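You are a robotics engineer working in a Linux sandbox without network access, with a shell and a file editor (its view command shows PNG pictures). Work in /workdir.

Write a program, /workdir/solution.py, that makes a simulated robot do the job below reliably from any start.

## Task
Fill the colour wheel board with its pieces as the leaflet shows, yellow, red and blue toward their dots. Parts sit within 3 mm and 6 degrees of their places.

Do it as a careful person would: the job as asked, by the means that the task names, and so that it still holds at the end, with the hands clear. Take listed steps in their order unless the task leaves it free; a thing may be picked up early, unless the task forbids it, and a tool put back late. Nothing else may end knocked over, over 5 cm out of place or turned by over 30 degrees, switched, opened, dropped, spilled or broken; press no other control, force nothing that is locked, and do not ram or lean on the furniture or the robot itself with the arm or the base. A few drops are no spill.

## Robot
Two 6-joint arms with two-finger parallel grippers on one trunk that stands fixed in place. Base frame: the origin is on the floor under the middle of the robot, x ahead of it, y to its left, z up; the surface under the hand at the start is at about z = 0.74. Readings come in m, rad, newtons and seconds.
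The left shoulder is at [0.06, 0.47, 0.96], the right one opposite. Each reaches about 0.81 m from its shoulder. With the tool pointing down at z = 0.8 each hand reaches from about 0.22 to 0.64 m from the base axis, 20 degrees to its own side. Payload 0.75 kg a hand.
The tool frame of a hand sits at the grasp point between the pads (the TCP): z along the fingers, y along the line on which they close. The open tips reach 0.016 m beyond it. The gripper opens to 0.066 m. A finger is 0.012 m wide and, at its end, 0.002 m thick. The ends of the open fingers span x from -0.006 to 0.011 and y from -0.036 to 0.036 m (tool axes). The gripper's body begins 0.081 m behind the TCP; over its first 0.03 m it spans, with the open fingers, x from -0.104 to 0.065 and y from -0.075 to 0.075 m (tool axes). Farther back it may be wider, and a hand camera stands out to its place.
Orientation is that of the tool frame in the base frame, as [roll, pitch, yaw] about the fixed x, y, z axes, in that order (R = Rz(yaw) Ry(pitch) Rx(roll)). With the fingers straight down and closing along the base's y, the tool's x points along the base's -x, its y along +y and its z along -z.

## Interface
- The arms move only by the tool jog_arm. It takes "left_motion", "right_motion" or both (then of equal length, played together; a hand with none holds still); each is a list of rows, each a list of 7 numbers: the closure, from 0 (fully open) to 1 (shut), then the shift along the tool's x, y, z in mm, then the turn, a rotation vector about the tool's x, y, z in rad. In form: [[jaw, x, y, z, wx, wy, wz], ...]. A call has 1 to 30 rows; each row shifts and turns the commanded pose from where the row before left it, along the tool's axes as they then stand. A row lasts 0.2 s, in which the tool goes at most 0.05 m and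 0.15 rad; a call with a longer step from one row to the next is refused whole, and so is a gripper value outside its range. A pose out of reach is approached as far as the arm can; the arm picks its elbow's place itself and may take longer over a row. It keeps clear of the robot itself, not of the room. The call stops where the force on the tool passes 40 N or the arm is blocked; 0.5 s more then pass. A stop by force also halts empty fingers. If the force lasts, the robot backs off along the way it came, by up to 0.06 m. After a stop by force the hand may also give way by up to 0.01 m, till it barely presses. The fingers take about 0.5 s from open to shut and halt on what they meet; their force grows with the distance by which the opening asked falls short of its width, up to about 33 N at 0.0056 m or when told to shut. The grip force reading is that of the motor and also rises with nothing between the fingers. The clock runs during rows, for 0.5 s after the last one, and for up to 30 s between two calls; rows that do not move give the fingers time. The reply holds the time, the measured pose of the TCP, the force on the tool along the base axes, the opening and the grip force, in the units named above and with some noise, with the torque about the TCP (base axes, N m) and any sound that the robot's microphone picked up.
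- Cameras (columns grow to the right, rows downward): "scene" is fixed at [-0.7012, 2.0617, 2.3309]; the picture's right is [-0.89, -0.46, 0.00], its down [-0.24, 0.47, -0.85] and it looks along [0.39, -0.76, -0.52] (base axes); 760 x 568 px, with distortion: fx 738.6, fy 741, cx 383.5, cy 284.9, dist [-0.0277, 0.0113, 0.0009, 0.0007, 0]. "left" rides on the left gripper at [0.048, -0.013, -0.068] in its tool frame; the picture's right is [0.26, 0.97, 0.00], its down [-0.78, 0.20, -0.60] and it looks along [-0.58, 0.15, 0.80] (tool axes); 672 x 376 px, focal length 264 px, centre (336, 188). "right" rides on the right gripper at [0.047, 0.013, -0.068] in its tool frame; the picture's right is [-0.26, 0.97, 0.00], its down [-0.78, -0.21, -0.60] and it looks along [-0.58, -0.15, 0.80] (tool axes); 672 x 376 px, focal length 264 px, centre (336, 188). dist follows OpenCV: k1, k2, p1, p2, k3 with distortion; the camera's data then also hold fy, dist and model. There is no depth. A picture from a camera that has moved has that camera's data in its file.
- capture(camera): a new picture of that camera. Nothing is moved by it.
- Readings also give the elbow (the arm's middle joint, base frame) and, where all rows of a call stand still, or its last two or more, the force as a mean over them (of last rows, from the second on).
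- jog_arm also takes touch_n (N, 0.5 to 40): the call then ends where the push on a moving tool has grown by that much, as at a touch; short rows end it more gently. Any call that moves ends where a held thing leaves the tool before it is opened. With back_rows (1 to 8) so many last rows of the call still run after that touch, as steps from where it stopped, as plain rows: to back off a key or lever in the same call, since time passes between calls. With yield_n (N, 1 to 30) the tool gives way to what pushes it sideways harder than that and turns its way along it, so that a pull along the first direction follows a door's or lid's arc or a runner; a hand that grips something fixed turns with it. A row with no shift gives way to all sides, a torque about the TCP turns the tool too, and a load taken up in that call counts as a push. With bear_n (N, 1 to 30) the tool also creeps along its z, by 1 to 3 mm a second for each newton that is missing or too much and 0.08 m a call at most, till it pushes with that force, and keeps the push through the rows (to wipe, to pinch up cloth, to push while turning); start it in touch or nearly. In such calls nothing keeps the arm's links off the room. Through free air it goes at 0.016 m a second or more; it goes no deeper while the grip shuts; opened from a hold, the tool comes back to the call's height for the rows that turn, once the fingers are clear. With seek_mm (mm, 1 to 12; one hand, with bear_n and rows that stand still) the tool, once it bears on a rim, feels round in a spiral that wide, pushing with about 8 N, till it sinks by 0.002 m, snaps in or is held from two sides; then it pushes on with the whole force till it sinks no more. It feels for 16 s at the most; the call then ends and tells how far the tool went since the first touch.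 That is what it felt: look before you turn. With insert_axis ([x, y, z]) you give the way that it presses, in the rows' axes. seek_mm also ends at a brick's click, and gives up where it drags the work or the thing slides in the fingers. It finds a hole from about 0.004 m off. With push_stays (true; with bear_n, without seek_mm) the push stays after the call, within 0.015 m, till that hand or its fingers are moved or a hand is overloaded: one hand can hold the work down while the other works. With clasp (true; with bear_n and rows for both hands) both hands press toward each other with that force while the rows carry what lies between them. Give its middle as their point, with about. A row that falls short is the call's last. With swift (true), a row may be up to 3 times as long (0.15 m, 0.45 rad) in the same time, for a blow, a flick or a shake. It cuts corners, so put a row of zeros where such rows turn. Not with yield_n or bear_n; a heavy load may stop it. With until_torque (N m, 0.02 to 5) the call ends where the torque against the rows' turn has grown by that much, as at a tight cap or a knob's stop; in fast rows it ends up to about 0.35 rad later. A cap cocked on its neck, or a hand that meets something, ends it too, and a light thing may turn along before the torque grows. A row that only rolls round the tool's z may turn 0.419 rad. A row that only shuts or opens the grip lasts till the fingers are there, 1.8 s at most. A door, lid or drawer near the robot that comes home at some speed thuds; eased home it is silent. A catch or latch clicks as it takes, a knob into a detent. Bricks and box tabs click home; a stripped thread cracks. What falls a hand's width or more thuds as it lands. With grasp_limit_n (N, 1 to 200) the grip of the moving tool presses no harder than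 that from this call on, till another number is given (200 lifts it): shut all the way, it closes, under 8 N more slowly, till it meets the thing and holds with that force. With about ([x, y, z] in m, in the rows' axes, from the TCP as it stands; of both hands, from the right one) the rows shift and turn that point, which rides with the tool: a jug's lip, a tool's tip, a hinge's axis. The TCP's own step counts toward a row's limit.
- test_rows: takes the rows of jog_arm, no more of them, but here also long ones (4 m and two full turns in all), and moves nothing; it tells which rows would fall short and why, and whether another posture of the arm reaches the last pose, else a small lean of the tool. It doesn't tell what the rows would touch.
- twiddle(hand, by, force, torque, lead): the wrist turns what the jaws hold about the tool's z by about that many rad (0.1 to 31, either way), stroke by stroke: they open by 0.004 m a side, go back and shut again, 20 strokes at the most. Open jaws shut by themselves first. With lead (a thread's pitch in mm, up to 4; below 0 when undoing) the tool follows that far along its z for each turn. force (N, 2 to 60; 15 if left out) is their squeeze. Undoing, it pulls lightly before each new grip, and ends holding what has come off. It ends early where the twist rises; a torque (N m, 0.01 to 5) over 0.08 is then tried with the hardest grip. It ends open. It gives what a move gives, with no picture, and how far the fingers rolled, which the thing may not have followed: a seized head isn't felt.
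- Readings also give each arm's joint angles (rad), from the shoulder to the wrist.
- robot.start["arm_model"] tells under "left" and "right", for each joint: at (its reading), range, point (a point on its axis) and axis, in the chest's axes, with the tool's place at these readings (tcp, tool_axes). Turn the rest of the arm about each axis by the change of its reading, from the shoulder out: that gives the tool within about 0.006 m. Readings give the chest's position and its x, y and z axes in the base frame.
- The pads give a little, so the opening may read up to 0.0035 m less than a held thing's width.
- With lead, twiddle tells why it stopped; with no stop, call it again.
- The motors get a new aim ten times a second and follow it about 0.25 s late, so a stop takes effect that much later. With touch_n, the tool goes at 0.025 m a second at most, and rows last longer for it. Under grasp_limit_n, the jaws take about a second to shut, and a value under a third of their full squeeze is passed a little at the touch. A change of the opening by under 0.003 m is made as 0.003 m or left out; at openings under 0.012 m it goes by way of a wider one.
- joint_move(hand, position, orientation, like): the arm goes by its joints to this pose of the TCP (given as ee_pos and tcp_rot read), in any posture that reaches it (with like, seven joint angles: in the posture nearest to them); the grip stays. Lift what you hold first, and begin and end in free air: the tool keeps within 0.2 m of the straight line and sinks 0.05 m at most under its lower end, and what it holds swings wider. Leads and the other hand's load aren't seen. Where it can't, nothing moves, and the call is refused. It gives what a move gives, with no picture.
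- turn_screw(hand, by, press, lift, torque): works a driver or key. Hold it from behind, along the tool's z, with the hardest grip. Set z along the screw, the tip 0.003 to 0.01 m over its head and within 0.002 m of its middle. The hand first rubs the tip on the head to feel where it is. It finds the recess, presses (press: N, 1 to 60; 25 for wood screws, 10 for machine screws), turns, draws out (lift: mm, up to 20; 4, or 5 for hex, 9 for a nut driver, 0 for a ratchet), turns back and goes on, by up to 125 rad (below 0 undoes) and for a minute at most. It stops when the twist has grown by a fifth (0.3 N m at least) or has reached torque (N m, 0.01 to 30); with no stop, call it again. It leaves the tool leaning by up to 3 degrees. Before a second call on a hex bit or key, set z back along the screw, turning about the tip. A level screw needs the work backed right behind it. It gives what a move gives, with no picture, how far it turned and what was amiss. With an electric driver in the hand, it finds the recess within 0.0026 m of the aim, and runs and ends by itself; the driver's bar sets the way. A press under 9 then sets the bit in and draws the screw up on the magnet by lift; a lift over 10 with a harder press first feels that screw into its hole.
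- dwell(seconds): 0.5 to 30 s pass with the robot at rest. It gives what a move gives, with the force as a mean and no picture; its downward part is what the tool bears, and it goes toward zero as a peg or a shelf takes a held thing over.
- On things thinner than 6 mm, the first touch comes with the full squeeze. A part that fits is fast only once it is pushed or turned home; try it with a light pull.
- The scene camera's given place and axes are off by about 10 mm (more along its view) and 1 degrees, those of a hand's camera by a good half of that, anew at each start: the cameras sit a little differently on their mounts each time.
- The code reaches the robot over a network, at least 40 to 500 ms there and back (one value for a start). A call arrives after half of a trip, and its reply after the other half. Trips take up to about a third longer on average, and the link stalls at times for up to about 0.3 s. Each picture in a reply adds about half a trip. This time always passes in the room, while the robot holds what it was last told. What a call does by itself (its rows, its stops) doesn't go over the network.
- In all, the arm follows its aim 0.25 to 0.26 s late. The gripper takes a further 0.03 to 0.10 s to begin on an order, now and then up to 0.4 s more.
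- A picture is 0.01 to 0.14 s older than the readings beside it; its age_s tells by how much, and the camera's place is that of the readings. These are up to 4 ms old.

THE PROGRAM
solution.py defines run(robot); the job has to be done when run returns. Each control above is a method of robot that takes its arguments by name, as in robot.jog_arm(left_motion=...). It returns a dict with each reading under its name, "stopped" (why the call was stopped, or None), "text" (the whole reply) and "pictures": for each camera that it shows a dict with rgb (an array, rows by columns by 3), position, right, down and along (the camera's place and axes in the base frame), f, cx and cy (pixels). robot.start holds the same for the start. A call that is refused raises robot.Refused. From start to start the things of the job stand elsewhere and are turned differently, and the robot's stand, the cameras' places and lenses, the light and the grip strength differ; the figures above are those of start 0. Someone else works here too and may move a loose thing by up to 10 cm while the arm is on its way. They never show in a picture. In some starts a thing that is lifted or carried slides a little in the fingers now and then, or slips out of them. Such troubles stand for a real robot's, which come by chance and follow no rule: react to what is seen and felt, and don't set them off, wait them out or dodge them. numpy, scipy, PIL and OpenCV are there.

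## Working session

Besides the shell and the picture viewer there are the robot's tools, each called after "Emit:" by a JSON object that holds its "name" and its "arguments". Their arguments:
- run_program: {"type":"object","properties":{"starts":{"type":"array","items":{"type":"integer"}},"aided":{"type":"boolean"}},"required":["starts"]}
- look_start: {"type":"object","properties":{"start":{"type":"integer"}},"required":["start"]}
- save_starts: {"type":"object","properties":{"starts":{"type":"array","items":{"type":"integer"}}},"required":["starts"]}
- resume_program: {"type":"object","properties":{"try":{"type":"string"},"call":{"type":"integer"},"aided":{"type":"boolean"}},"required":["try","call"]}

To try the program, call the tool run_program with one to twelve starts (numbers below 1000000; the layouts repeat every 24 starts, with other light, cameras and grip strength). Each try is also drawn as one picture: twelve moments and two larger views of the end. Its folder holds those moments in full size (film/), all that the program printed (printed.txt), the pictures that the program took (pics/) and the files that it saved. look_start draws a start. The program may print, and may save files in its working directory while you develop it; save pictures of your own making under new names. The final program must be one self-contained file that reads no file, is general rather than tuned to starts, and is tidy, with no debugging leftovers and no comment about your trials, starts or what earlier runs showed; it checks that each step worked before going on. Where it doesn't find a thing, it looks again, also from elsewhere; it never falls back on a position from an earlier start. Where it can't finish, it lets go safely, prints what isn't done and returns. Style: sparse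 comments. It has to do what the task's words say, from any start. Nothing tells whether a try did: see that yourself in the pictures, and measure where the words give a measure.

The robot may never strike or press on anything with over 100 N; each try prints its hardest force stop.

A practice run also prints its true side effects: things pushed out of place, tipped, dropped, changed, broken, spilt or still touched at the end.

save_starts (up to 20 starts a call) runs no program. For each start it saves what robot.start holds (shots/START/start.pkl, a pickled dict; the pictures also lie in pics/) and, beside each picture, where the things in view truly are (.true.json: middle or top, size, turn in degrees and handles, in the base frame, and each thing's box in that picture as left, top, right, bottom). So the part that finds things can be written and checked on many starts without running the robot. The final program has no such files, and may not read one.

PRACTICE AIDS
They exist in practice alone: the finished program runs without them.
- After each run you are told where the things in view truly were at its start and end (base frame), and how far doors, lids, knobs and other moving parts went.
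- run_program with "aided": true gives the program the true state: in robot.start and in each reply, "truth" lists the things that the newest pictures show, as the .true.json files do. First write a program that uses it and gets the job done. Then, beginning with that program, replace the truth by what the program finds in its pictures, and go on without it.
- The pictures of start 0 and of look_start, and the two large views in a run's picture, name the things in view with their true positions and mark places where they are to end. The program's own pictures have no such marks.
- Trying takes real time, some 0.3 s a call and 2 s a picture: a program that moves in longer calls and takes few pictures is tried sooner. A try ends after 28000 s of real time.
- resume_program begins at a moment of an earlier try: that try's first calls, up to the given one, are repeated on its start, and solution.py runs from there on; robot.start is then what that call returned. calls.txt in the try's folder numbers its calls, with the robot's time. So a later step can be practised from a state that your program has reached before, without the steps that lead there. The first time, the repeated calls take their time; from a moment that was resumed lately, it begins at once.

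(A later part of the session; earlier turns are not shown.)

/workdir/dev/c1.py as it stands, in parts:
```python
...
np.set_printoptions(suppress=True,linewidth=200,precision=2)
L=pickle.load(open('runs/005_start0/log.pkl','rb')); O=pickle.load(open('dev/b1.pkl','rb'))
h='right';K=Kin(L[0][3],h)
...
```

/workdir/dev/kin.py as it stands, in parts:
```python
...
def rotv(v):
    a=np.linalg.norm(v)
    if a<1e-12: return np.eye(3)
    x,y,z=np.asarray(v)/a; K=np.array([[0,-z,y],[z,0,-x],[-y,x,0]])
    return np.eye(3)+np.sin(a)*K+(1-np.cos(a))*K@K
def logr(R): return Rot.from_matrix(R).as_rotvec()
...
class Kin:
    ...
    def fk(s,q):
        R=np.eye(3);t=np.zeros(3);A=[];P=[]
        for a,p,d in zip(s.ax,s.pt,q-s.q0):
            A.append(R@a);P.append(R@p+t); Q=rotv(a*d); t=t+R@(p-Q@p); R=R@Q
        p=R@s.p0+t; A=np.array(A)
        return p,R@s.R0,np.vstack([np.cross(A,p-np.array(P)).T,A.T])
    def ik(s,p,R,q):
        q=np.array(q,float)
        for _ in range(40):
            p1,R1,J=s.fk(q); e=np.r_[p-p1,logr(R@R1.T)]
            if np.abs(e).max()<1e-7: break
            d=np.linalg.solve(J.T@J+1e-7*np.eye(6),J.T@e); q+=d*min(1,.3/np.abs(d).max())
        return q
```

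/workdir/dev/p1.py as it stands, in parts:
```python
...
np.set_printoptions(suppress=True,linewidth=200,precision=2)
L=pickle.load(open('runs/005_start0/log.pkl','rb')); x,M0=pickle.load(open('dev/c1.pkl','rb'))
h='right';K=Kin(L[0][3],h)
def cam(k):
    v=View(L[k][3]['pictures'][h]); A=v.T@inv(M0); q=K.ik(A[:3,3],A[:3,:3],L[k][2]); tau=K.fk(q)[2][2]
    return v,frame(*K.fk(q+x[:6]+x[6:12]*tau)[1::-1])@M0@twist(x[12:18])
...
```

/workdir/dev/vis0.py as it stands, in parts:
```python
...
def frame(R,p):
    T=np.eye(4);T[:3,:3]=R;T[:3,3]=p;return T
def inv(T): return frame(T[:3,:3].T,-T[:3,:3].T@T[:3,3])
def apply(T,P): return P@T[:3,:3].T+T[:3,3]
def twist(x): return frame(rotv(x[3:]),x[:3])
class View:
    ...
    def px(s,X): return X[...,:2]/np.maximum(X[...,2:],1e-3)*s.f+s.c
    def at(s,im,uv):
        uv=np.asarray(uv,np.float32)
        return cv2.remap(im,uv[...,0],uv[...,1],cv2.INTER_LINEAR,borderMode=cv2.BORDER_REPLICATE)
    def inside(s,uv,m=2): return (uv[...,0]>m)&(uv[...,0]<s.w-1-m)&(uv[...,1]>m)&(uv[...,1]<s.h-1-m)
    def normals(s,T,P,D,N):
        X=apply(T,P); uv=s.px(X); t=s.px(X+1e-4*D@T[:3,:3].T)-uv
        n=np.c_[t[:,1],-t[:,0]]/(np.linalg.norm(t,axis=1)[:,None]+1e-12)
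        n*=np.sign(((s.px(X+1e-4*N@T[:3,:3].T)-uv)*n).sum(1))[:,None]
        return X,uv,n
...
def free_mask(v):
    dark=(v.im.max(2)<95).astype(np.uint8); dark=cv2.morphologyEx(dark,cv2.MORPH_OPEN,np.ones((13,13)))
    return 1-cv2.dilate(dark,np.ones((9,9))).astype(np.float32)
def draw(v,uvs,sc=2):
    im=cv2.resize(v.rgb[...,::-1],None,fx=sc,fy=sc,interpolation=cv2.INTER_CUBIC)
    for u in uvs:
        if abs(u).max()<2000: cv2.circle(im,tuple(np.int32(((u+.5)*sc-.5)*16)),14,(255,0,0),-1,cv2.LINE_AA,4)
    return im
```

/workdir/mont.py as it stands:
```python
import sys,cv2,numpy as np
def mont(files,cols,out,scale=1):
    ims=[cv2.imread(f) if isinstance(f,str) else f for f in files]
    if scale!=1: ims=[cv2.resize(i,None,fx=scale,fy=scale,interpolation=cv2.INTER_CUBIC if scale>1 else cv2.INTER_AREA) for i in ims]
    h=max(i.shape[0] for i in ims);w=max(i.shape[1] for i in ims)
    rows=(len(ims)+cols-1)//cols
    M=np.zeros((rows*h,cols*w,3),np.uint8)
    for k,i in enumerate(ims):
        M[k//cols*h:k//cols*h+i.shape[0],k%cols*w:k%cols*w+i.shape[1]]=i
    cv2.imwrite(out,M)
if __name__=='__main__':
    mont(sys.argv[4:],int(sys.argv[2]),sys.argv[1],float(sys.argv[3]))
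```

View /workdir/v/a.png

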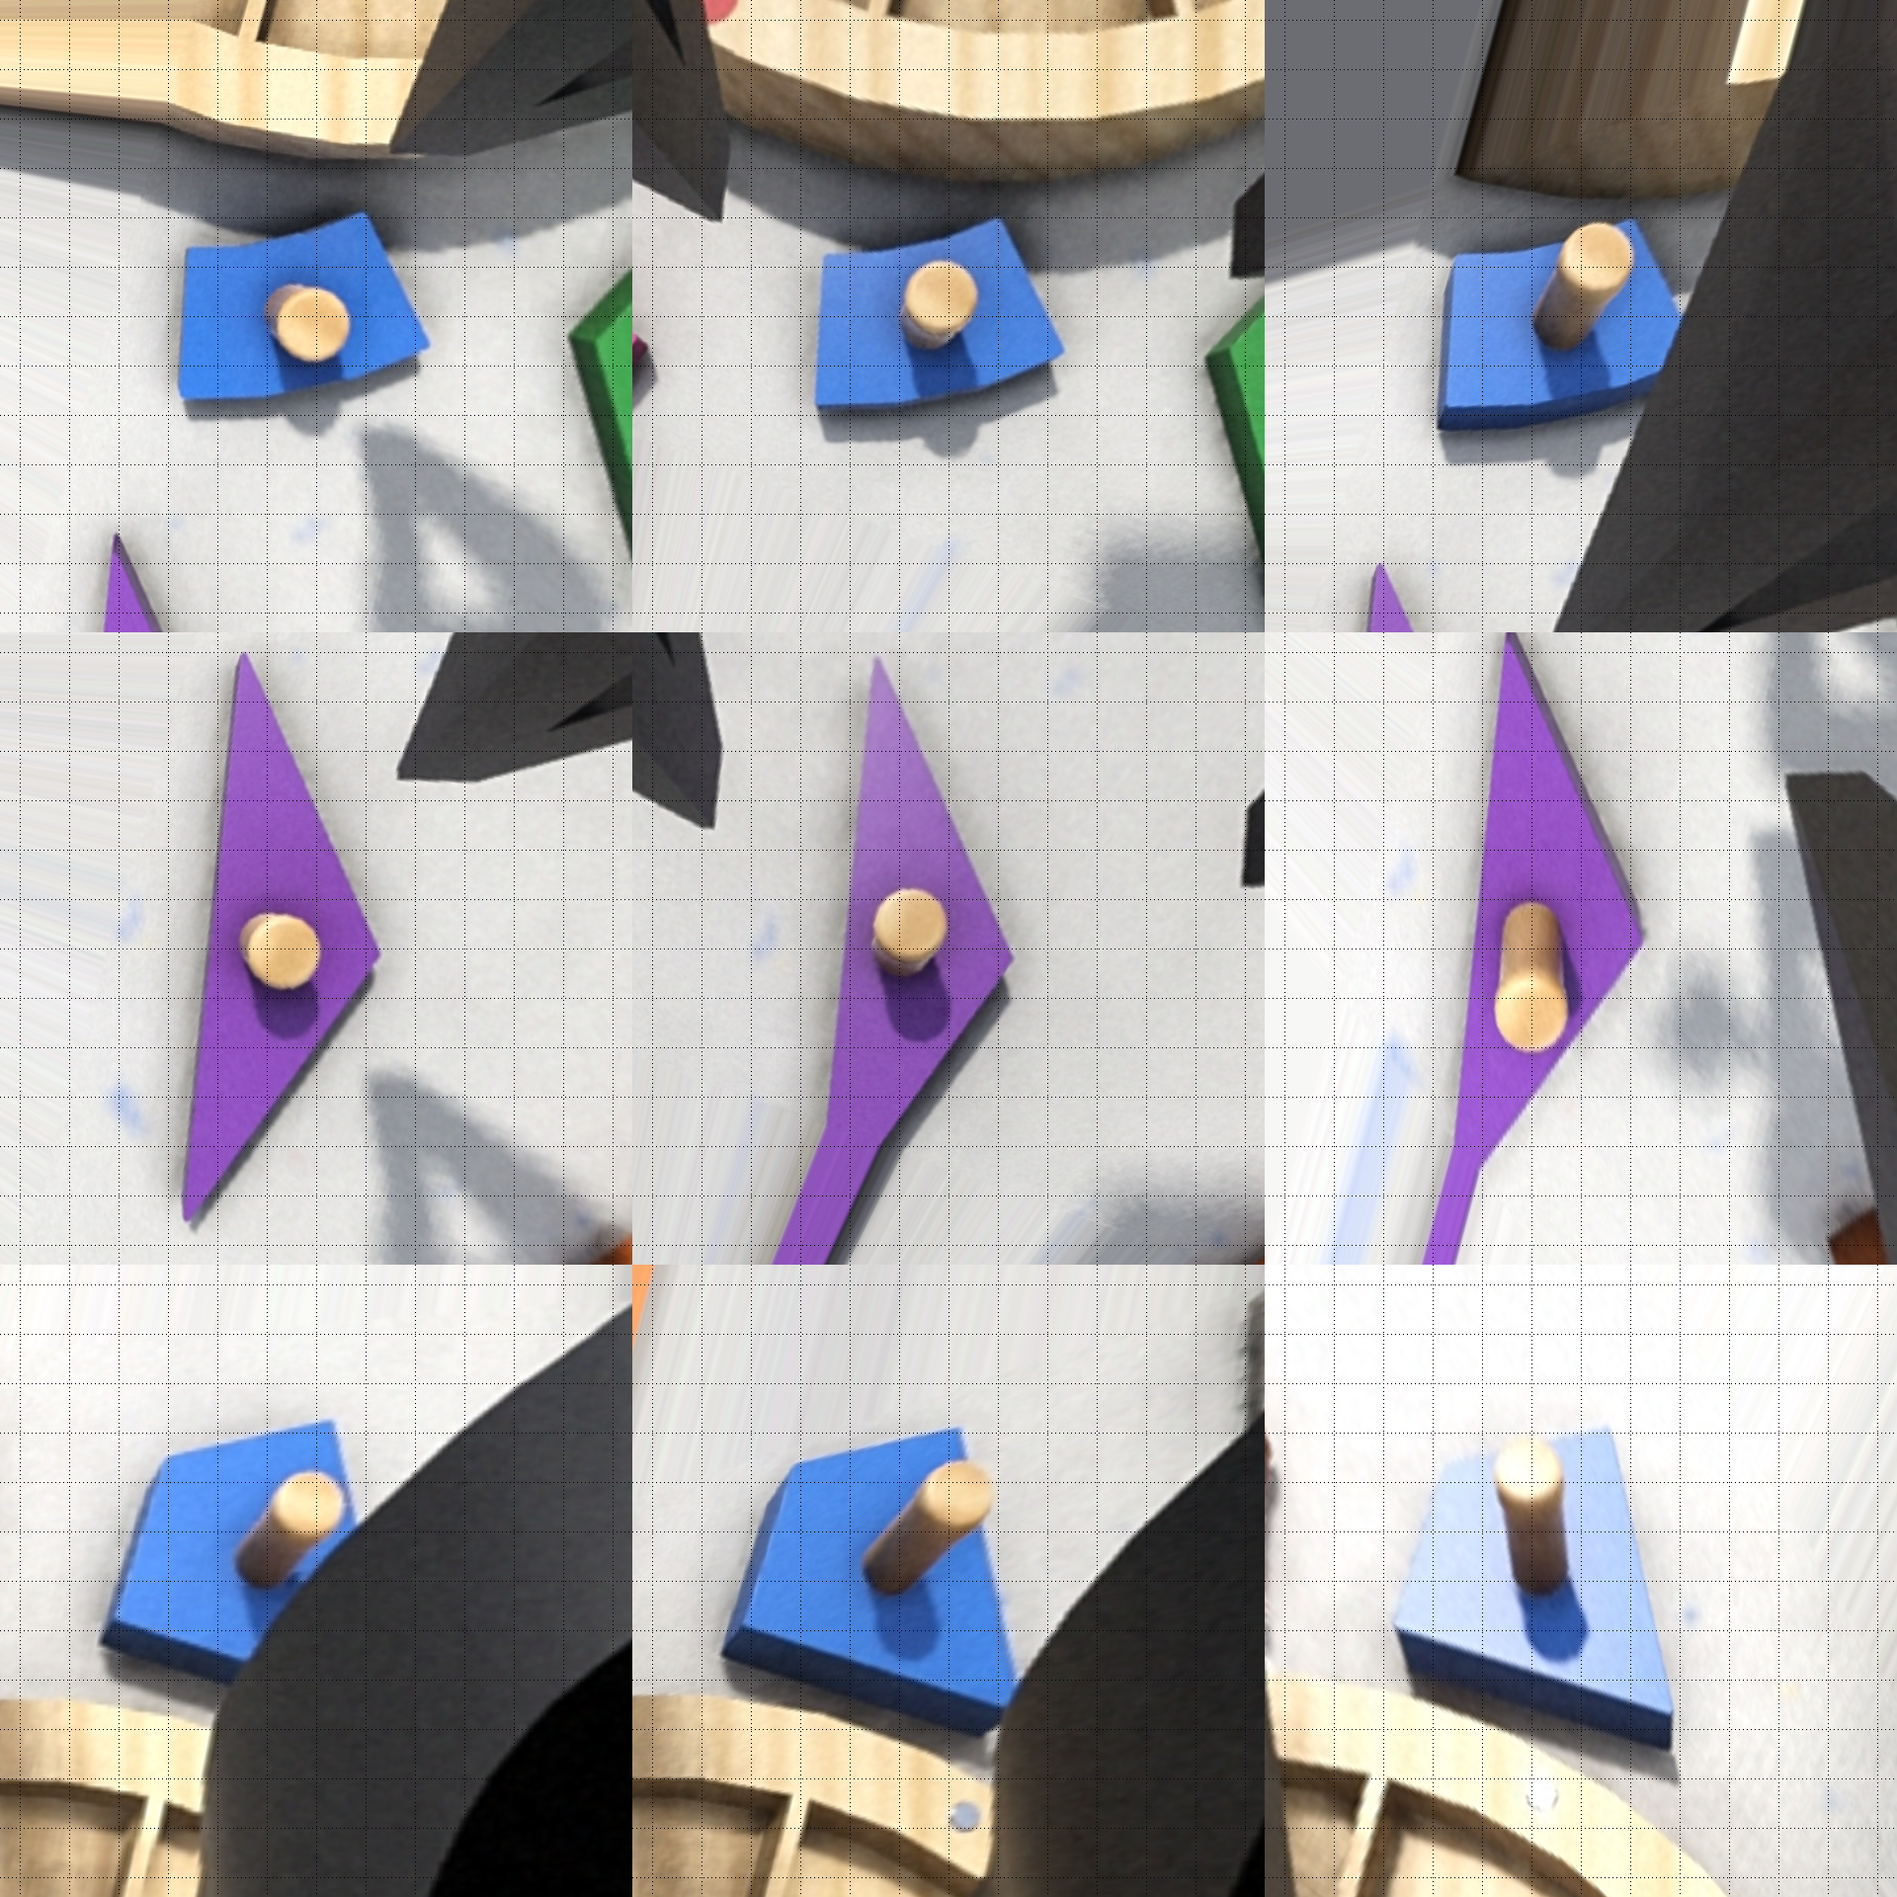

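```bash
cd /workdir; cat > dev/p2.py <<'E'
import sys;sys.path.insert(0,'dev');sys.path.insert(0,'.')
from vis0 import *; import pickle,time
from mont import mont
from scipy.optimize import least_squares
np.set_printoptions(suppress=True,linewidth=200,precision=2)
L=pickle.load(open('runs/005_start0/log.pkl','rb')); x0,M0=pickle.load(open('dev/c1.pkl','rb'));O=pickle.load(open('dev/b1.pkl','rb'))
h='right';K=Kin(L[0][3],h)
V={};Q={}
for k,l in enumerate(L):
    if l[0].startswith('cap') and l[1]==h and not l[0].startswith('capj'):
        V[k]=View(l[3]['pictures'][h]); A=V[k].T@inv(M0); Q[k]=K.ik(A[:3,3],A[:3,:3],l[2]); V[k].free=free_mask(V[k])
TAU={k:K.fk(Q[k])[2][2] for k in Q}
def cam(k,x): return frame(*K.fk(Q[k]+x[:6]+x[6:12]*TAU[k])[1::-1])@M0@twist(x[12:18])
# geometry in mm
g0=dict(sox=11.5,soy=25.7,smx=14.7,smy=8.7,six=-16.5,siy=18.2,snx=-14,sny=6.2,tb=-11.3,ty=58,ta=22.3,ki=-26,kx=-9,ky=29,kt=41.5,t=7.,rk=6.,hk=18.,t2=8.,hk2=18.)
GN=list(g0)
def outline(kind,g):
    if kind=='s': h=[(g['smx'],g['smy']),(g['sox'],g['soy']),(g['six'],g['siy']),(g['snx'],g['sny'])]; P=h+[(a,-b) for a,b in h[::-1]]
    if kind=='t': P=[(g['ta'],0),(g['tb'],g['ty']),(g['tb'],-g['ty'])]
    if kind=='k': P=[(g['kt'],0),(g['kx'],g['ky']),(g['ki'],0),(g['kx'],-g['ky'])]
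    return np.array(P)/1000
def edges(kind,g,eye,tert):
    O=outline(kind,g);O0=outline(kind,g0);P=[];D=[];Kd=[];N=[]
    t=g['t2' if tert else 't']/1000;hk=g['hk2' if tert else 'hk']/1000
    for i in range(len(O)):
        a,b=O[i],O[(i+1)%len(O)]; n=int(np.linalg.norm(O0[i]-O0[(i+1)%len(O)])/.002); d=(b-a)/np.linalg.norm(b-a)
        p=a+(b-a)*((np.arange(n)+1)/(n+1))[:,None]
        for z,kk in((0,0),(-t,1)):
            P.append(np.c_[p,np.full(n,z)]);D.append(np.tile([*d,0],(n,1)));N.append(np.tile([d[1],-d[0],0],(n,1)));Kd+=[kk]*n
    a=np.arange(20)*np.pi/10;u=np.c_[np.cos(a),np.sin(a),0*a];r=g['rk']/1000
    for z,kk in((hk,2),(0,3)):
        P.append(u*r+[0,0,z]);N.append(u);D.append(np.cross([0,0,1],u));Kd+=[kk]*20
    e=np.arctan2(eye[1],eye[0]);w=np.arccos(min(1,.006/np.hypot(*eye[:2])))
    for s in(-1,1):
        u=np.array([np.cos(e+s*w),np.sin(e+s*w),0])
        P.append(u*r+np.outer(np.linspace(.002,.015,6),[0,0,1]));N.append(np.tile(u,(6,1)));D.append(np.tile([0,0,1.],(6,1)));Kd+=[4]*6
    return np.vstack(P),np.vstack(D),np.vstack(N),np.array(Kd)
def visible(P,N,Kd,eye):
    face=((eye-P)*N).sum(1)>0
    d=eye-P; s=np.clip(-(P[:,:2]*d[:,:2]).sum(1)/(d[:,:2]**2).sum(1),0,(.019-P[:,2])/d[:,2]); hid=np.linalg.norm((P+s[:,None]*d)[:,:2],axis=1)<.008
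    return np.where(Kd==0,~hid,np.where(Kd==1,face&~hid,np.where(Kd==2,~face,np.where(Kd==3,face,np.hypot(*eye[:2])>.02))))
PC={'blue':['s',.4275,-.2575,-78,0],'vt':['t',.397,-.366,-6,0],'bk':['k',.498,.052,-47,0],'gt':['t',.513,-.271,166,0],'mag':['s',.339,-.263,65,1],'lime':['s',.331,.029,121,1]}
def pose(p,g): return frame(rotv([0,0,np.radians(p[3])]),[p[1],p[2],p[5]+g['t2' if p[4] else 't']/1000])
def match(v,T,kind,g,tert,rng):
    eye=inv(T)[:3,3];P,D,N,Kd=edges(kind,g,eye,tert);X,uv,n=v.normals(T,P,D,N)
    ok=visible(P,N,Kd,eye)&v.inside(uv,4)&(X[:,2]>.03)&(v.at(v.free,uv[None])[0]>.9)
    s=np.arange(-rng-1,rng+1.1,.25);a=v.at(v.im,uv[:,None]+s[None,:,None]*n[:,None])
    d=np.linalg.norm(a[:,4:]-a[:,:-4],axis=2);s=s[2:-2];j=(np.minimum(d,20+.3*d)*(1-.5*(s/(rng+1))**2)).argmax(1)
    return ok&(d[np.arange(len(j)),j]>12),n,uv+s[j][:,None]*n,eye,uv
g=dict(g0);x=x0.copy()
for p in PC.values(): p.append(.74)
# coarse placement
obs=[]
for nm,p in PC.items():
    ks=[]
    for k,v in V.items():
        T=inv(cam(k,x))@pose(p,g); uv=v.px(apply(T,np.c_[outline(p[0],g),np.zeros(len(outline(p[0],g)))]))
        if T[2,3]>0 and np.linalg.norm(T[:3,3])<.2 and v.inside(uv).mean()>.6 and v.at(v.free,uv[None]).mean()>.7 and not(nm=='mag' and k>196): ks.append(k)
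    best=None
    for dy in (0,180):
      for ddy in (-8,0,8):
       for dx in np.arange(-.012,.0121,.004):
        for dz in np.arange(-.012,.0121,.004):
            q=[p[0],p[1]+dx,p[2]+dz,p[3]+dy+ddy,p[4],.74];sc=0
            for k in ks[:3]:
                v=V[k];T=inv(cam(k,x))@pose(q,g);O_=outline(p[0],g);pts=np.vstack([O_*f for f in(.6,.8,.9)]+[(O_+np.roll(O_,1,0))*.44]);a=v.at(v.im,v.px(apply(T,np.c_[pts,np.zeros(len(pts))]))[None])[0]
                sc+=((a.max(1)-a.min(1))/(a.max(1)+30)).sum()
            if best is None or sc>best[0]: best=(sc,q)
    PC[nm]=best[1]; print(nm,ks,best); obs+=[(nm,k) for k in ks]
BD=[(k,T) for k,tag,hh,T,sc in O if k in V]
for it,rng in enumerate([9,7,5,4,3,2,2,1.5,1.5]):
    M={o:match(V[o[1]],inv(cam(o[1],x))@pose(PC[o[0]],g),PC[o[0]][0],g,PC[o[0]][4],rng) for o in obs}
    sg=.01 if it<2 else 1.5
    def unpack(z):
        return z[:23],dict(zip(GN,z[23:23+len(GN)])),{nm:[p[0],*z[23+len(GN)+3*i:][:3],p[4],.74] for i,(nm,p) in enumerate(PC.items())}
    def res(z):
        x,g,pc=unpack(z);out=[];C={k:inv(cam(k,x)) for k in V}
        for (nm,k),(ok,n,m,eye,_) in M.items():
            p=pc[nm];P=edges(p[0],g,eye,p[4])[0];r=((V[k].px(apply(C[k]@pose(p,g),P))-m)*n).sum(1)[ok];s=rng/3;out.append(np.sign(r)*s*np.sqrt(np.log1p((r/s)**2)))
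        B=frame(np.eye(3),[.445,-.1,.758])@twist(np.r_[x[18:21],0,0,x[21]])
        for k,T in BD:
            T=T.copy();T[:3,3]*=1+x[22];E=inv(B)@inv(C[k])@T;out.append(np.r_[E[:3,3]/.0002,logr(E[:3,:3])/.001])
        out.append(np.r_[x[:6]/.03,x[6:12]/.03,x[12:15]/.005,x[15:18]/.01,x[20]/.005,[(g[n]-g0[n])/sg for n in GN]])
        return np.concatenate(out)
    z=np.r_[x,[g[n] for n in GN],np.ravel([p[1:4] for p in PC.values()])]
    r=least_squares(res,z,x_scale='jac',max_nfev=5);x,g,PC=unpack(r.x)
    print(rng,np.median(abs(r.fun)),'scale',x[22],'top',x[20],flush=True)
print({k:round(v,2) for k,v in g.items()});print({k:np.round(v[1:4],4).tolist() for k,v in PC.items()});print(x*1000)
ims=[]
for (nm,k),(ok,n,m,eye,uv) in M.items():
    im=draw(V[k],uv[ok],3);c=np.int32(uv.mean(0)*3);ims.append(cv2.getRectSubPix(im,(330,330),tuple(map(float,c))))
mont(ims[:36],6,'v/a.png')
pickle.dump((x,g,PC),open('dev/p2.pkl','wb'))
E
time python3 dev/p2.py
```

```text
blue [185, 187, 194, 201] (np.float32(53.23749), ['s', np.float64(0.4235), np.float64(-0.2575), -78, 0, 0.74])
vt [187, 192, 194, 196] (np.float32(17.390997), ['t', np.float64(0.393), np.float64(-0.366), -6, 0, 0.74])
bk [] (0, ['k', np.float64(0.486), np.float64(0.039999999999999994), -55, 0, 0.74])
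gt [187] (np.float32(5.7028913), ['t', np.float64(0.505), np.float64(-0.271), 166, 0, 0.74])
mag [] (0, ['s', np.float64(0.327), np.float64(-0.275), 57, 1, 0.74])
lime [] (0, ['s', np.float64(0.319), np.float64(0.017), 113, 1, 0.74])
9 0.9183130897210321 scale -0.032657575149774444 top 0.0007013950021315456
7 0.8514002464539389 scale -0.031987873489328314 top 0.000472407008712205
5 0.29094413722637097 scale -0.026753307134113894 top 0.003286952008397867
4 0.2876146212438819 scale -0.025382037302218174 top 0.0035029674478333573
3 0.2656224525580793 scale -0.025383564307435515 top 0.0035516414264495084
2 0.24398240386761716 scale -0.02520827591582133 top 0.0035069486501704116
2 0.2407257095247588 scale -0.02514681757213952 top 0.0035191006257197046
1.5 0.23319135450001066 scale -0.025146301471747567 top 0.0034521472105695163
1.5 0.23493743233588327 scale -0.02512202674481528 top 0.003457257576067042
{'sox': np.float64(12.39), 'soy': np.float64(26.55), 'smx': np.float64(15.38), 'smy': np.float64(9.5), 'six': np.float64(-17.58), 'siy': np.float64(18.61), 'snx': np.float64(-15.78), 'sny': np.float64(6.29), 'tb': np.float64(-11.72), 'ty': np.float64(60.47), 'ta': np.float64(23.22), 'ki': np.float64(-26.0), 'kx': np.float64(-9.0), 'ky': np.float64(29.0), 'kt': np.float64(41.5), 't': np.float64(8.6), 'rk': np.float64(6.23), 'hk': np.float64(15.59), 't2': np.float64(8.0), 'hk2': np.float64(18.0)}
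{'blue': [0.4241, -0.2587, -78.2865], 'vt': [0.3925, -0.3677, -5.7549], 'bk': [-899317688251.2451, 1309792053717.947, 1931068686485.6528], 'gt': [0.5086, -0.2699, 166.1091], 'mag': [874107084111.607, 945214067748.1174, 1035856400836.2078], 'lime': [1934605549286.6345, -1029954935041.5153, -1919585378836.626]}
[ -1.58   5.4   -4.62   0.12  37.96  10.43  -0.01   2.22  10.36 -39.98  13.85  -0.03   7.94  -2.77   7.58   4.73  -0.39  -0.75  -4.19   0.27   3.46   3.16 -25.12]
real	0m26.897s
user	0m29.764s
sys	0m0.385s
```

View /workdir/v/a.png

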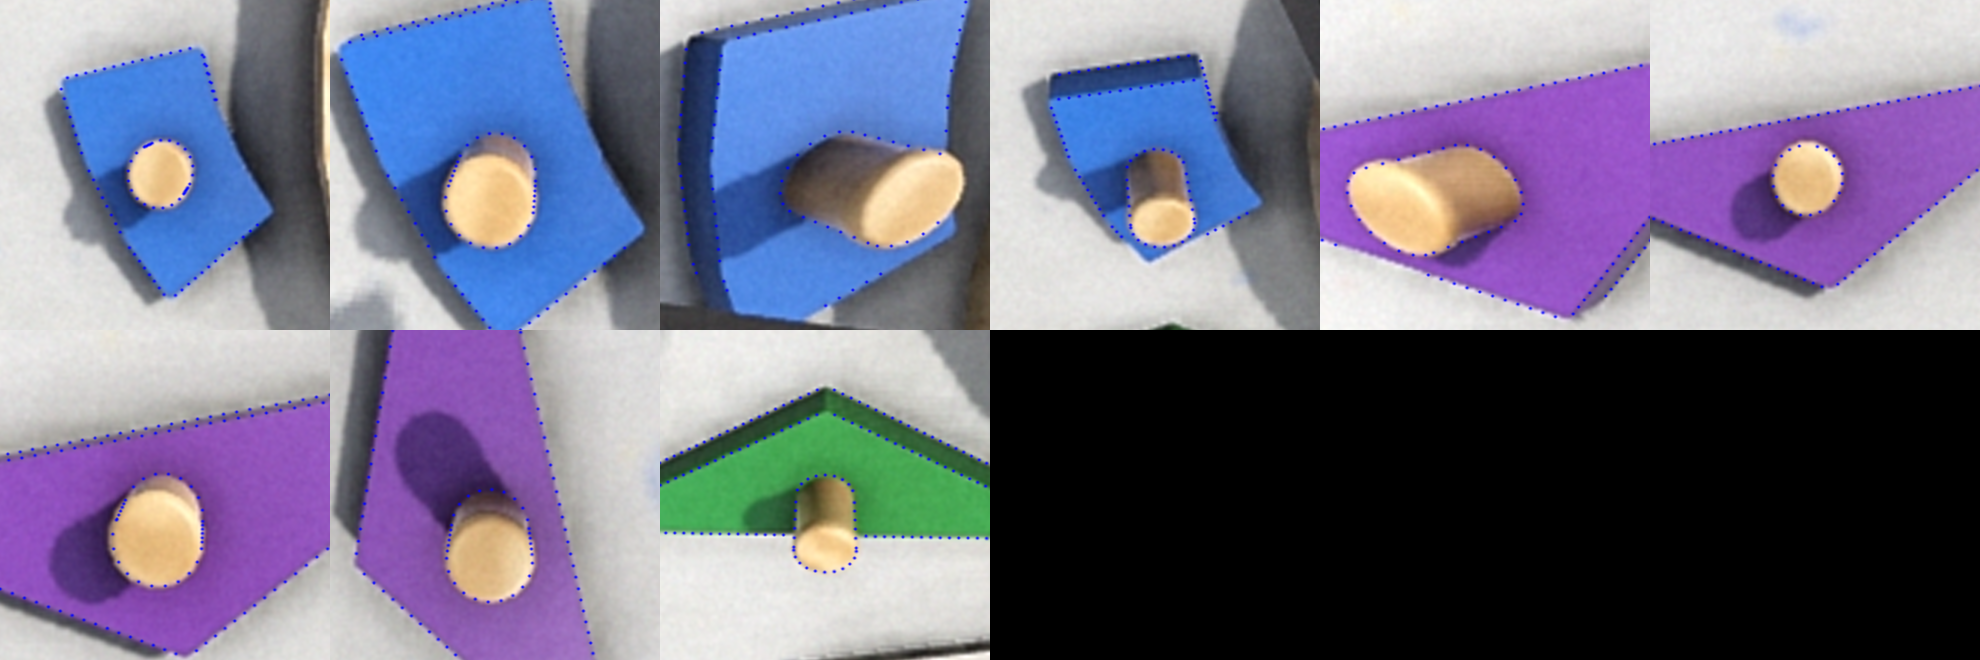

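```bash
cd /workdir; cat > dev/f0.py <<'E'
import sys;sys.path.insert(0,'dev');sys.path.insert(0,'.')
from vis0 import *; import pickle,time
from mont import mont
L=pickle.load(open('runs/005_start0/log.pkl','rb'));L4=pickle.load(open('runs/004_start0/log.pkl','rb'))
def g(a): return (255*(np.clip(a/255.,0,1))**.6).astype(np.uint8)[...,::-1].copy()
a=np.max([l[3]['pictures']['right']['rgb'] for l in L if l[0]=='cappiece' and l[1]=='right'],0)
b=np.max([l[3]['pictures']['right']['rgb'] for l in L if l[0]=='cappose' and l[1]=='right'],0)
c=[r for t,r in L4 if t=='cap'][2]['pictures']['right']['rgb']
print([l[3]['right_grip_width'] for l in L if l[0]=='go'][::5],[r['right_grip_width'] for t,r in L4 if t=='go'])
ims=[cv2.resize(g(i),None,fx=2,fy=2,interpolation=cv2.INTER_CUBIC) for i in(a,b,c)]
for im in ims: im[::100,::3]=(0,0,255); im[::3,::100]=(0,0,255)
mont(ims,1,'v/a.png')
for n,i in zip('abc',(a,b,c)):
    m=(i.max(2)<125).astype(np.uint8); cs,_=cv2.findContours(m,cv2.RETR_EXTERNAL,cv2.CHAIN_APPROX_NONE)
    for k in cs:
        if cv2.contourArea(k)>3000: print(n,cv2.approxPolyDP(k,2,True)[:,0].tolist())
E
python3 dev/f0.py
```

```text
[0.0659, 0.0137, 0.0137, 0.0137, 0.0137, 0.0137, 0.0655, 0.0655, 0.0655, 0.0655, 0.0655] [0.0659, 0.0659, 0.0659, 0.0659, 0.0659, 0.0, 0.013, 0.0659, 0.0659, 0.0659, 0.0659]
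a [[212, 169], [208, 168], [0, 275], [0, 375], [7, 375], [27, 365], [163, 243], [165, 245], [85, 375], [174, 375], [225, 191]]
a [[408, 120], [411, 148], [518, 375], [669, 375], [645, 342], [618, 312], [622, 311], [671, 328], [671, 152], [419, 119]]
b [[283, 150], [64, 284], [32, 297], [0, 303], [0, 375], [127, 375], [171, 348], [224, 272], [226, 273], [190, 346], [179, 375], [271, 375], [294, 176]]
b [[324, 140], [329, 253], [317, 264], [311, 287], [324, 375], [598, 375], [600, 344], [602, 346], [605, 343], [608, 346], [619, 339], [622, 342], [637, 338], [639, 335], [648, 336], [648, 333], [654, 332], [656, 334], [665, 331], [666, 328], [669, 331], [671, 328], [671, 290], [633, 255], [596, 229], [574, 218], [545, 209], [502, 214], [484, 212], [333, 140]]
c [[529, 375], [467, 249], [443, 227], [421, 227], [414, 224], [383, 198], [385, 197], [375, 194], [345, 173], [343, 133], [340, 132], [338, 138], [342, 158], [339, 161], [339, 168], [306, 145], [302, 145], [106, 276], [78, 288], [0, 304], [0, 375], [177, 375], [193, 363], [193, 375]]
```

View /workdir/v/a.png

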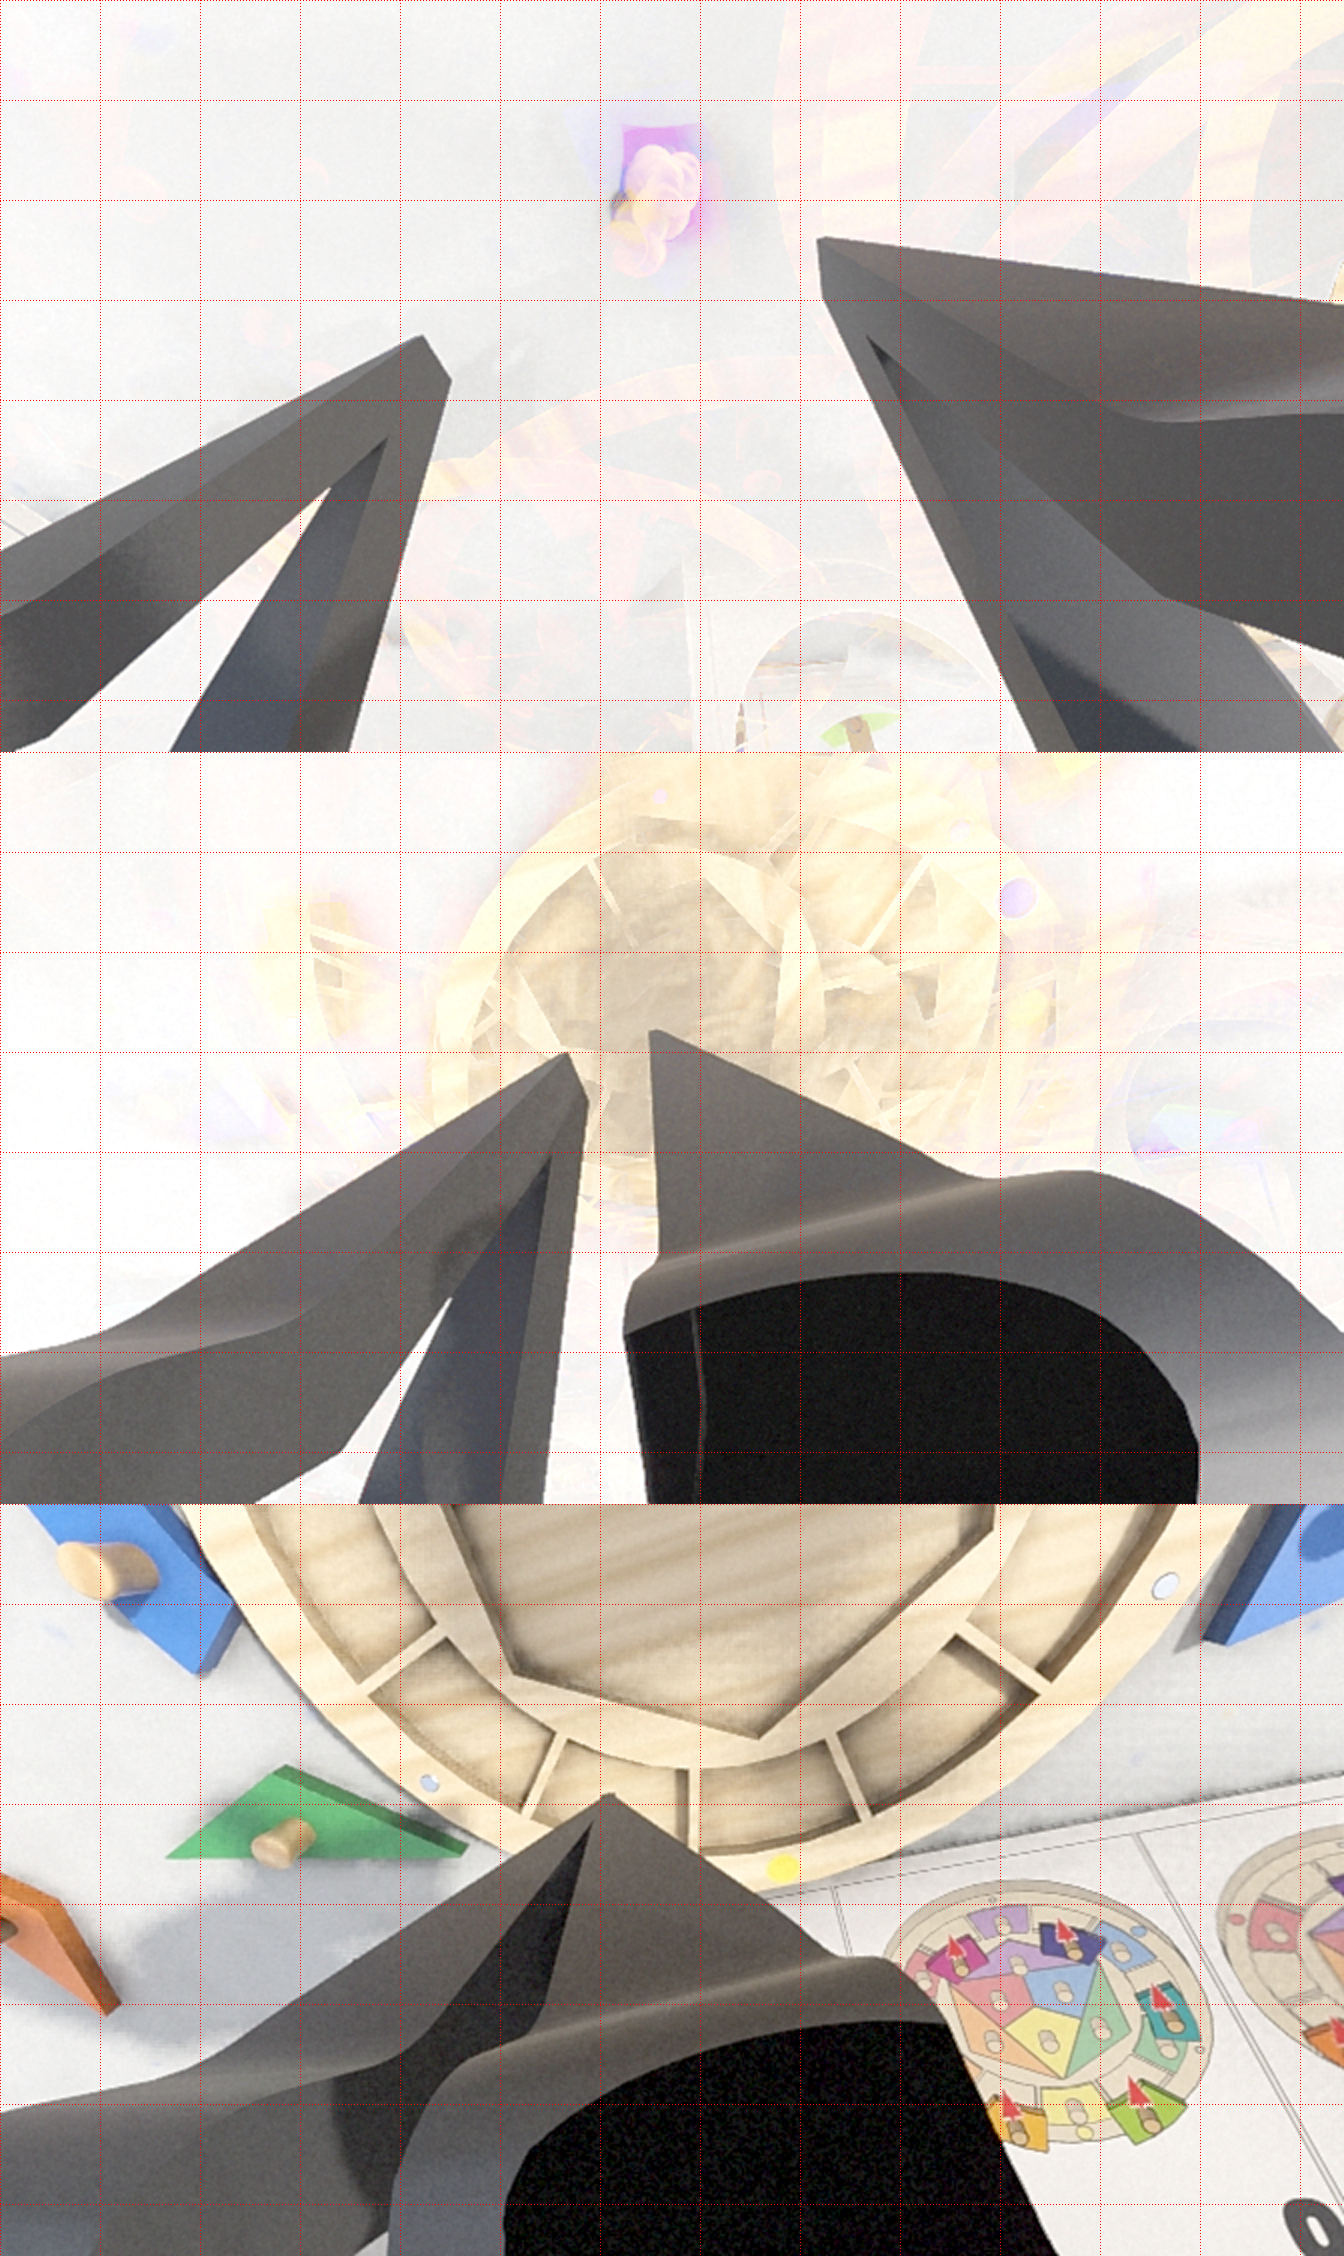

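```bash
cd /workdir; cat > dev/f1.py <<'E'
import sys;sys.path.insert(0,'dev');sys.path.insert(0,'.')
from vis0 import *; import pickle,time
from mont import mont
from scipy.optimize import least_squares
np.set_printoptions(suppress=True,linewidth=200,precision=2)
L=pickle.load(open('runs/005_start0/log.pkl','rb')); _,M0=pickle.load(open('dev/c1.pkl','rb'));x,_,_=pickle.load(open('dev/p2.pkl','rb'))
M=M0@twist(x[12:18]); print(M[:3,3]*1000,M0[:3,3]*1000)
v=View(L[4][3]['pictures']['right'])
def tri(obs):
    f=lambda P: np.concatenate([v.px(apply(inv(M),np.array([P[0],s*(w/2+P[1]),P[2]])/1000))-uv for s,w,uv in obs])
    r=least_squares(f,[0,0,10]);return r.x,abs(r.fun).max()
print('A',tri([(-1,65.7,(211.5,167.5)),(1,65.7,(408.5,119)),(-1,13.7,(283.5,150)),(1,13.7,(324.5,139.5))]))
print('B',tri([(-1,65.7,(225.5,190)),(1,65.7,(411,148.5)),(-1,13.7,(294.5,175))]))
print('knuckle',tri([(1,13.7,(484,212)),(1,0,(418,226))]), tri([(-1,13.7,(64,284)),(-1,0,(100,279))]))
print('hump',tri([(1,13.7,(545,209)),(1,0,(440,226))]))
# nominal mounts
for h in('left','right'):
    Ms=[]
    for s in range(24):
        st=pickle.load(open(f'shots/{s}/start.pkl','rb'));K=Kin(st,h);Ms.append(inv(frame(K.R0,K.p0))@View(st['pictures'][h]).T)
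    Ms=np.array(Ms);print(h,Ms[:,:3,3].mean(0)*1000,Ms[:,:3,3].std(0)*1000,np.round(Ms[:,:3,:3].mean(0),4).tolist(),Ms[:,:3,:3].std(0).max())
def lines(g,w):
    P=[];D=[]
    for s in(-1,1):
        m=lambda p:np.array([p[0],s*(w/2+p[1]),p[2]])/1000
        A,B,C,E,F=m([g[0],0,16]),m([g[1],0,16]),m([g[0],g[2],16]),m([g[3],g[4],-20]),m([g[5],g[6],-20])
        for a,b,n,sg in((C,E,20,-s),(A,B,8,s),(B,F,20,s)):
            t=np.linspace(.08,.92,n)[:,None];P.append(a+(b-a)*t);D.append(np.tile(sg*(b-a)/np.linalg.norm(b-a),(n,1)))
    return np.vstack(P),np.vstack(D)
def match(v,T,g,w,rng):
    P,D=lines(g,w);X=apply(T,P);uv=v.px(X);t=v.px(X+1e-4*D@T[:3,:3].T)-uv;n=np.c_[-t[:,1],t[:,0]];n/=np.linalg.norm(n,axis=1)[:,None]
    s=np.arange(-rng-1,rng+1.1,.25);a=v.at(v.im.max(2),uv[:,None]+s[None,:,None]*n[:,None]);d=a[:,4:]-a[:,:-4];d=d*(a[:,:-4]<170);j=d.argmax(1)
    return v.inside(uv)&(d.max(1)>15),n,uv+s[2:-2][j][:,None]*n,uv
def mx(ims):
    p=dict(ims[0]);p['rgb']=np.median([i['rgb'] for i in ims],0).astype(np.uint8);return View(p)
va=mx([l[3]['pictures']['right'] for l in L if l[0]=='cappiece' and l[1]=='right']);vb=mx([l[3]['pictures']['right'] for l in L if l[0]=='cappose' and l[1]=='right'])
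g=np.array([6,-6,1.5,20,10,-20,0.]);T=inv(M)
man=[(-1,65.7,0,(100,222.5)),(1,65.7,0,(600,143.5)),(-1,13.7,0,(150,231)),(1,13.7,0,(440,192)),(-1,65.7,1,(195,300)),(1,65.7,1,(483,300)),(-1,13.7,1,(280,300))]
def f(z):
    g,T1=z[:7],inv(M)@twist(np.r_[z[7:],0,0,0]);o=[]
    for s,w,k,uv in man:
        P,_=lines(g,w);P=P[(s+1)*24+28*k:][[0,19]];a,b=v.px(apply(T1,P));d=(b-a)/np.linalg.norm(b-a);o.append(d[0]*(uv[1]-a[1])-d[1]*(uv[0]-a[0]))
    for s,w,i,uv in[(-1,65.7,0,(211.5,167.5)),(1,65.7,0,(408.5,119)),(-1,13.7,0,(283.5,150)),(1,13.7,0,(324.5,139.5)),(-1,65.7,1,(225.5,190)),(1,65.7,1,(411,148.5)),(-1,13.7,1,(294.5,175))]:
        o+=list(v.px(apply(T1,np.array([g[i],s*w/2,16])/1000))-uv)
    return np.r_[o,(g[0]+g[1]),g[2]-1.5]
r=least_squares(f,np.r_[g,0,0,0]);print(r.x[:7],r.x[7:]*1000,r.fun);g=r.x[:7];T=inv(M)@twist(np.r_[r.x[7:],0,0,0])
for rng in(3,2,2):
    Ms=[(w,vv,match(vv,T,g,w,rng)) for vv,w in((va,65.7),(vb,13.7))]
    def f(z):
        T1=T@twist(z[7:]);return np.concatenate([((vv.px(apply(T1,lines(z[:7],w)[0]))-m)*n).sum(1)[ok] for w,vv,(ok,n,m,_) in Ms]+[[(z[0]+z[1])*10],z[10:]/.002])
    r=least_squares(f,np.r_[g,np.zeros(6)],loss='cauchy',f_scale=.5,x_scale='jac');g=r.x[:7];T=T@twist(r.x[7:]);print(g,inv(T)[:3,3]*1000,r.x[10:]*1000,np.median(abs(r.fun)))
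mont([draw(vv,uv[ok]) for w,vv,(ok,n,m,uv) in Ms],1,'v/a.png')
E
python3 dev/f1.py
```

```text
[ 42.36  19.85 -59.39] [ 46.6   12.76 -67.13]
A (array([ 7.2 ,  0.19, 16.79]), np.float64(0.5694860777118009))
B (array([-2.71,  0.05, 16.49]), np.float64(0.5212535846109176))
knuckle (array([ 20.47,  23.3 , -38.66]), np.float64(1.02036128462629)) (array([ 17.17,  24.73, -34.67]), np.float64(0.7898345347417717))
hump (array([ 27.52,  23.62, -45.9 ]), np.float64(0.8155110633293248))
left [ 47.54 -12.46 -68.63] [0.36 0.21 0.35] [[0.2561, -0.7755, -0.577], [0.9667, 0.2055, 0.1529], [-0.0, -0.5969, 0.8023]] 0.0006948690703343865
right [ 47.5   12.94 -67.19] [1.14 0.75 0.2 ] [[-0.2559, -0.7756, -0.577], [0.9667, -0.2054, -0.1526], [-0.0002, -0.5969, 0.8023]] 0.0008434629178177571
[  5.02  -5.02   1.66  12.32  16.99 -17.51   3.39] [2.47 0.16 0.22] [ 1.    0.3  -0.38 -0.14 -0.09  0.09  0.2  -0.44 -0.39 -0.33  0.43  0.03 -0.42 -0.01  0.18  0.26  0.19  0.23 -0.03 -0.22 -0.22  0.    0.16]
[  4.98  -4.98   1.77  12.33  17.45 -17.45   3.38] [ 39.97  19.79 -59.93] [0.47 0.   0.1 ] 0.17131106983548366
[  5.02  -5.02   1.78  12.34  17.35 -17.45   3.4 ] [ 39.98  19.77 -59.93] [ 0.34 -0.   -0.12] 0.18711801004351053
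[  5.01  -5.01   1.8   12.36  17.31 -17.39   3.38] [ 40.    19.75 -59.97] [ 0.34 -0.01  0.02] 0.23109907060829873
```

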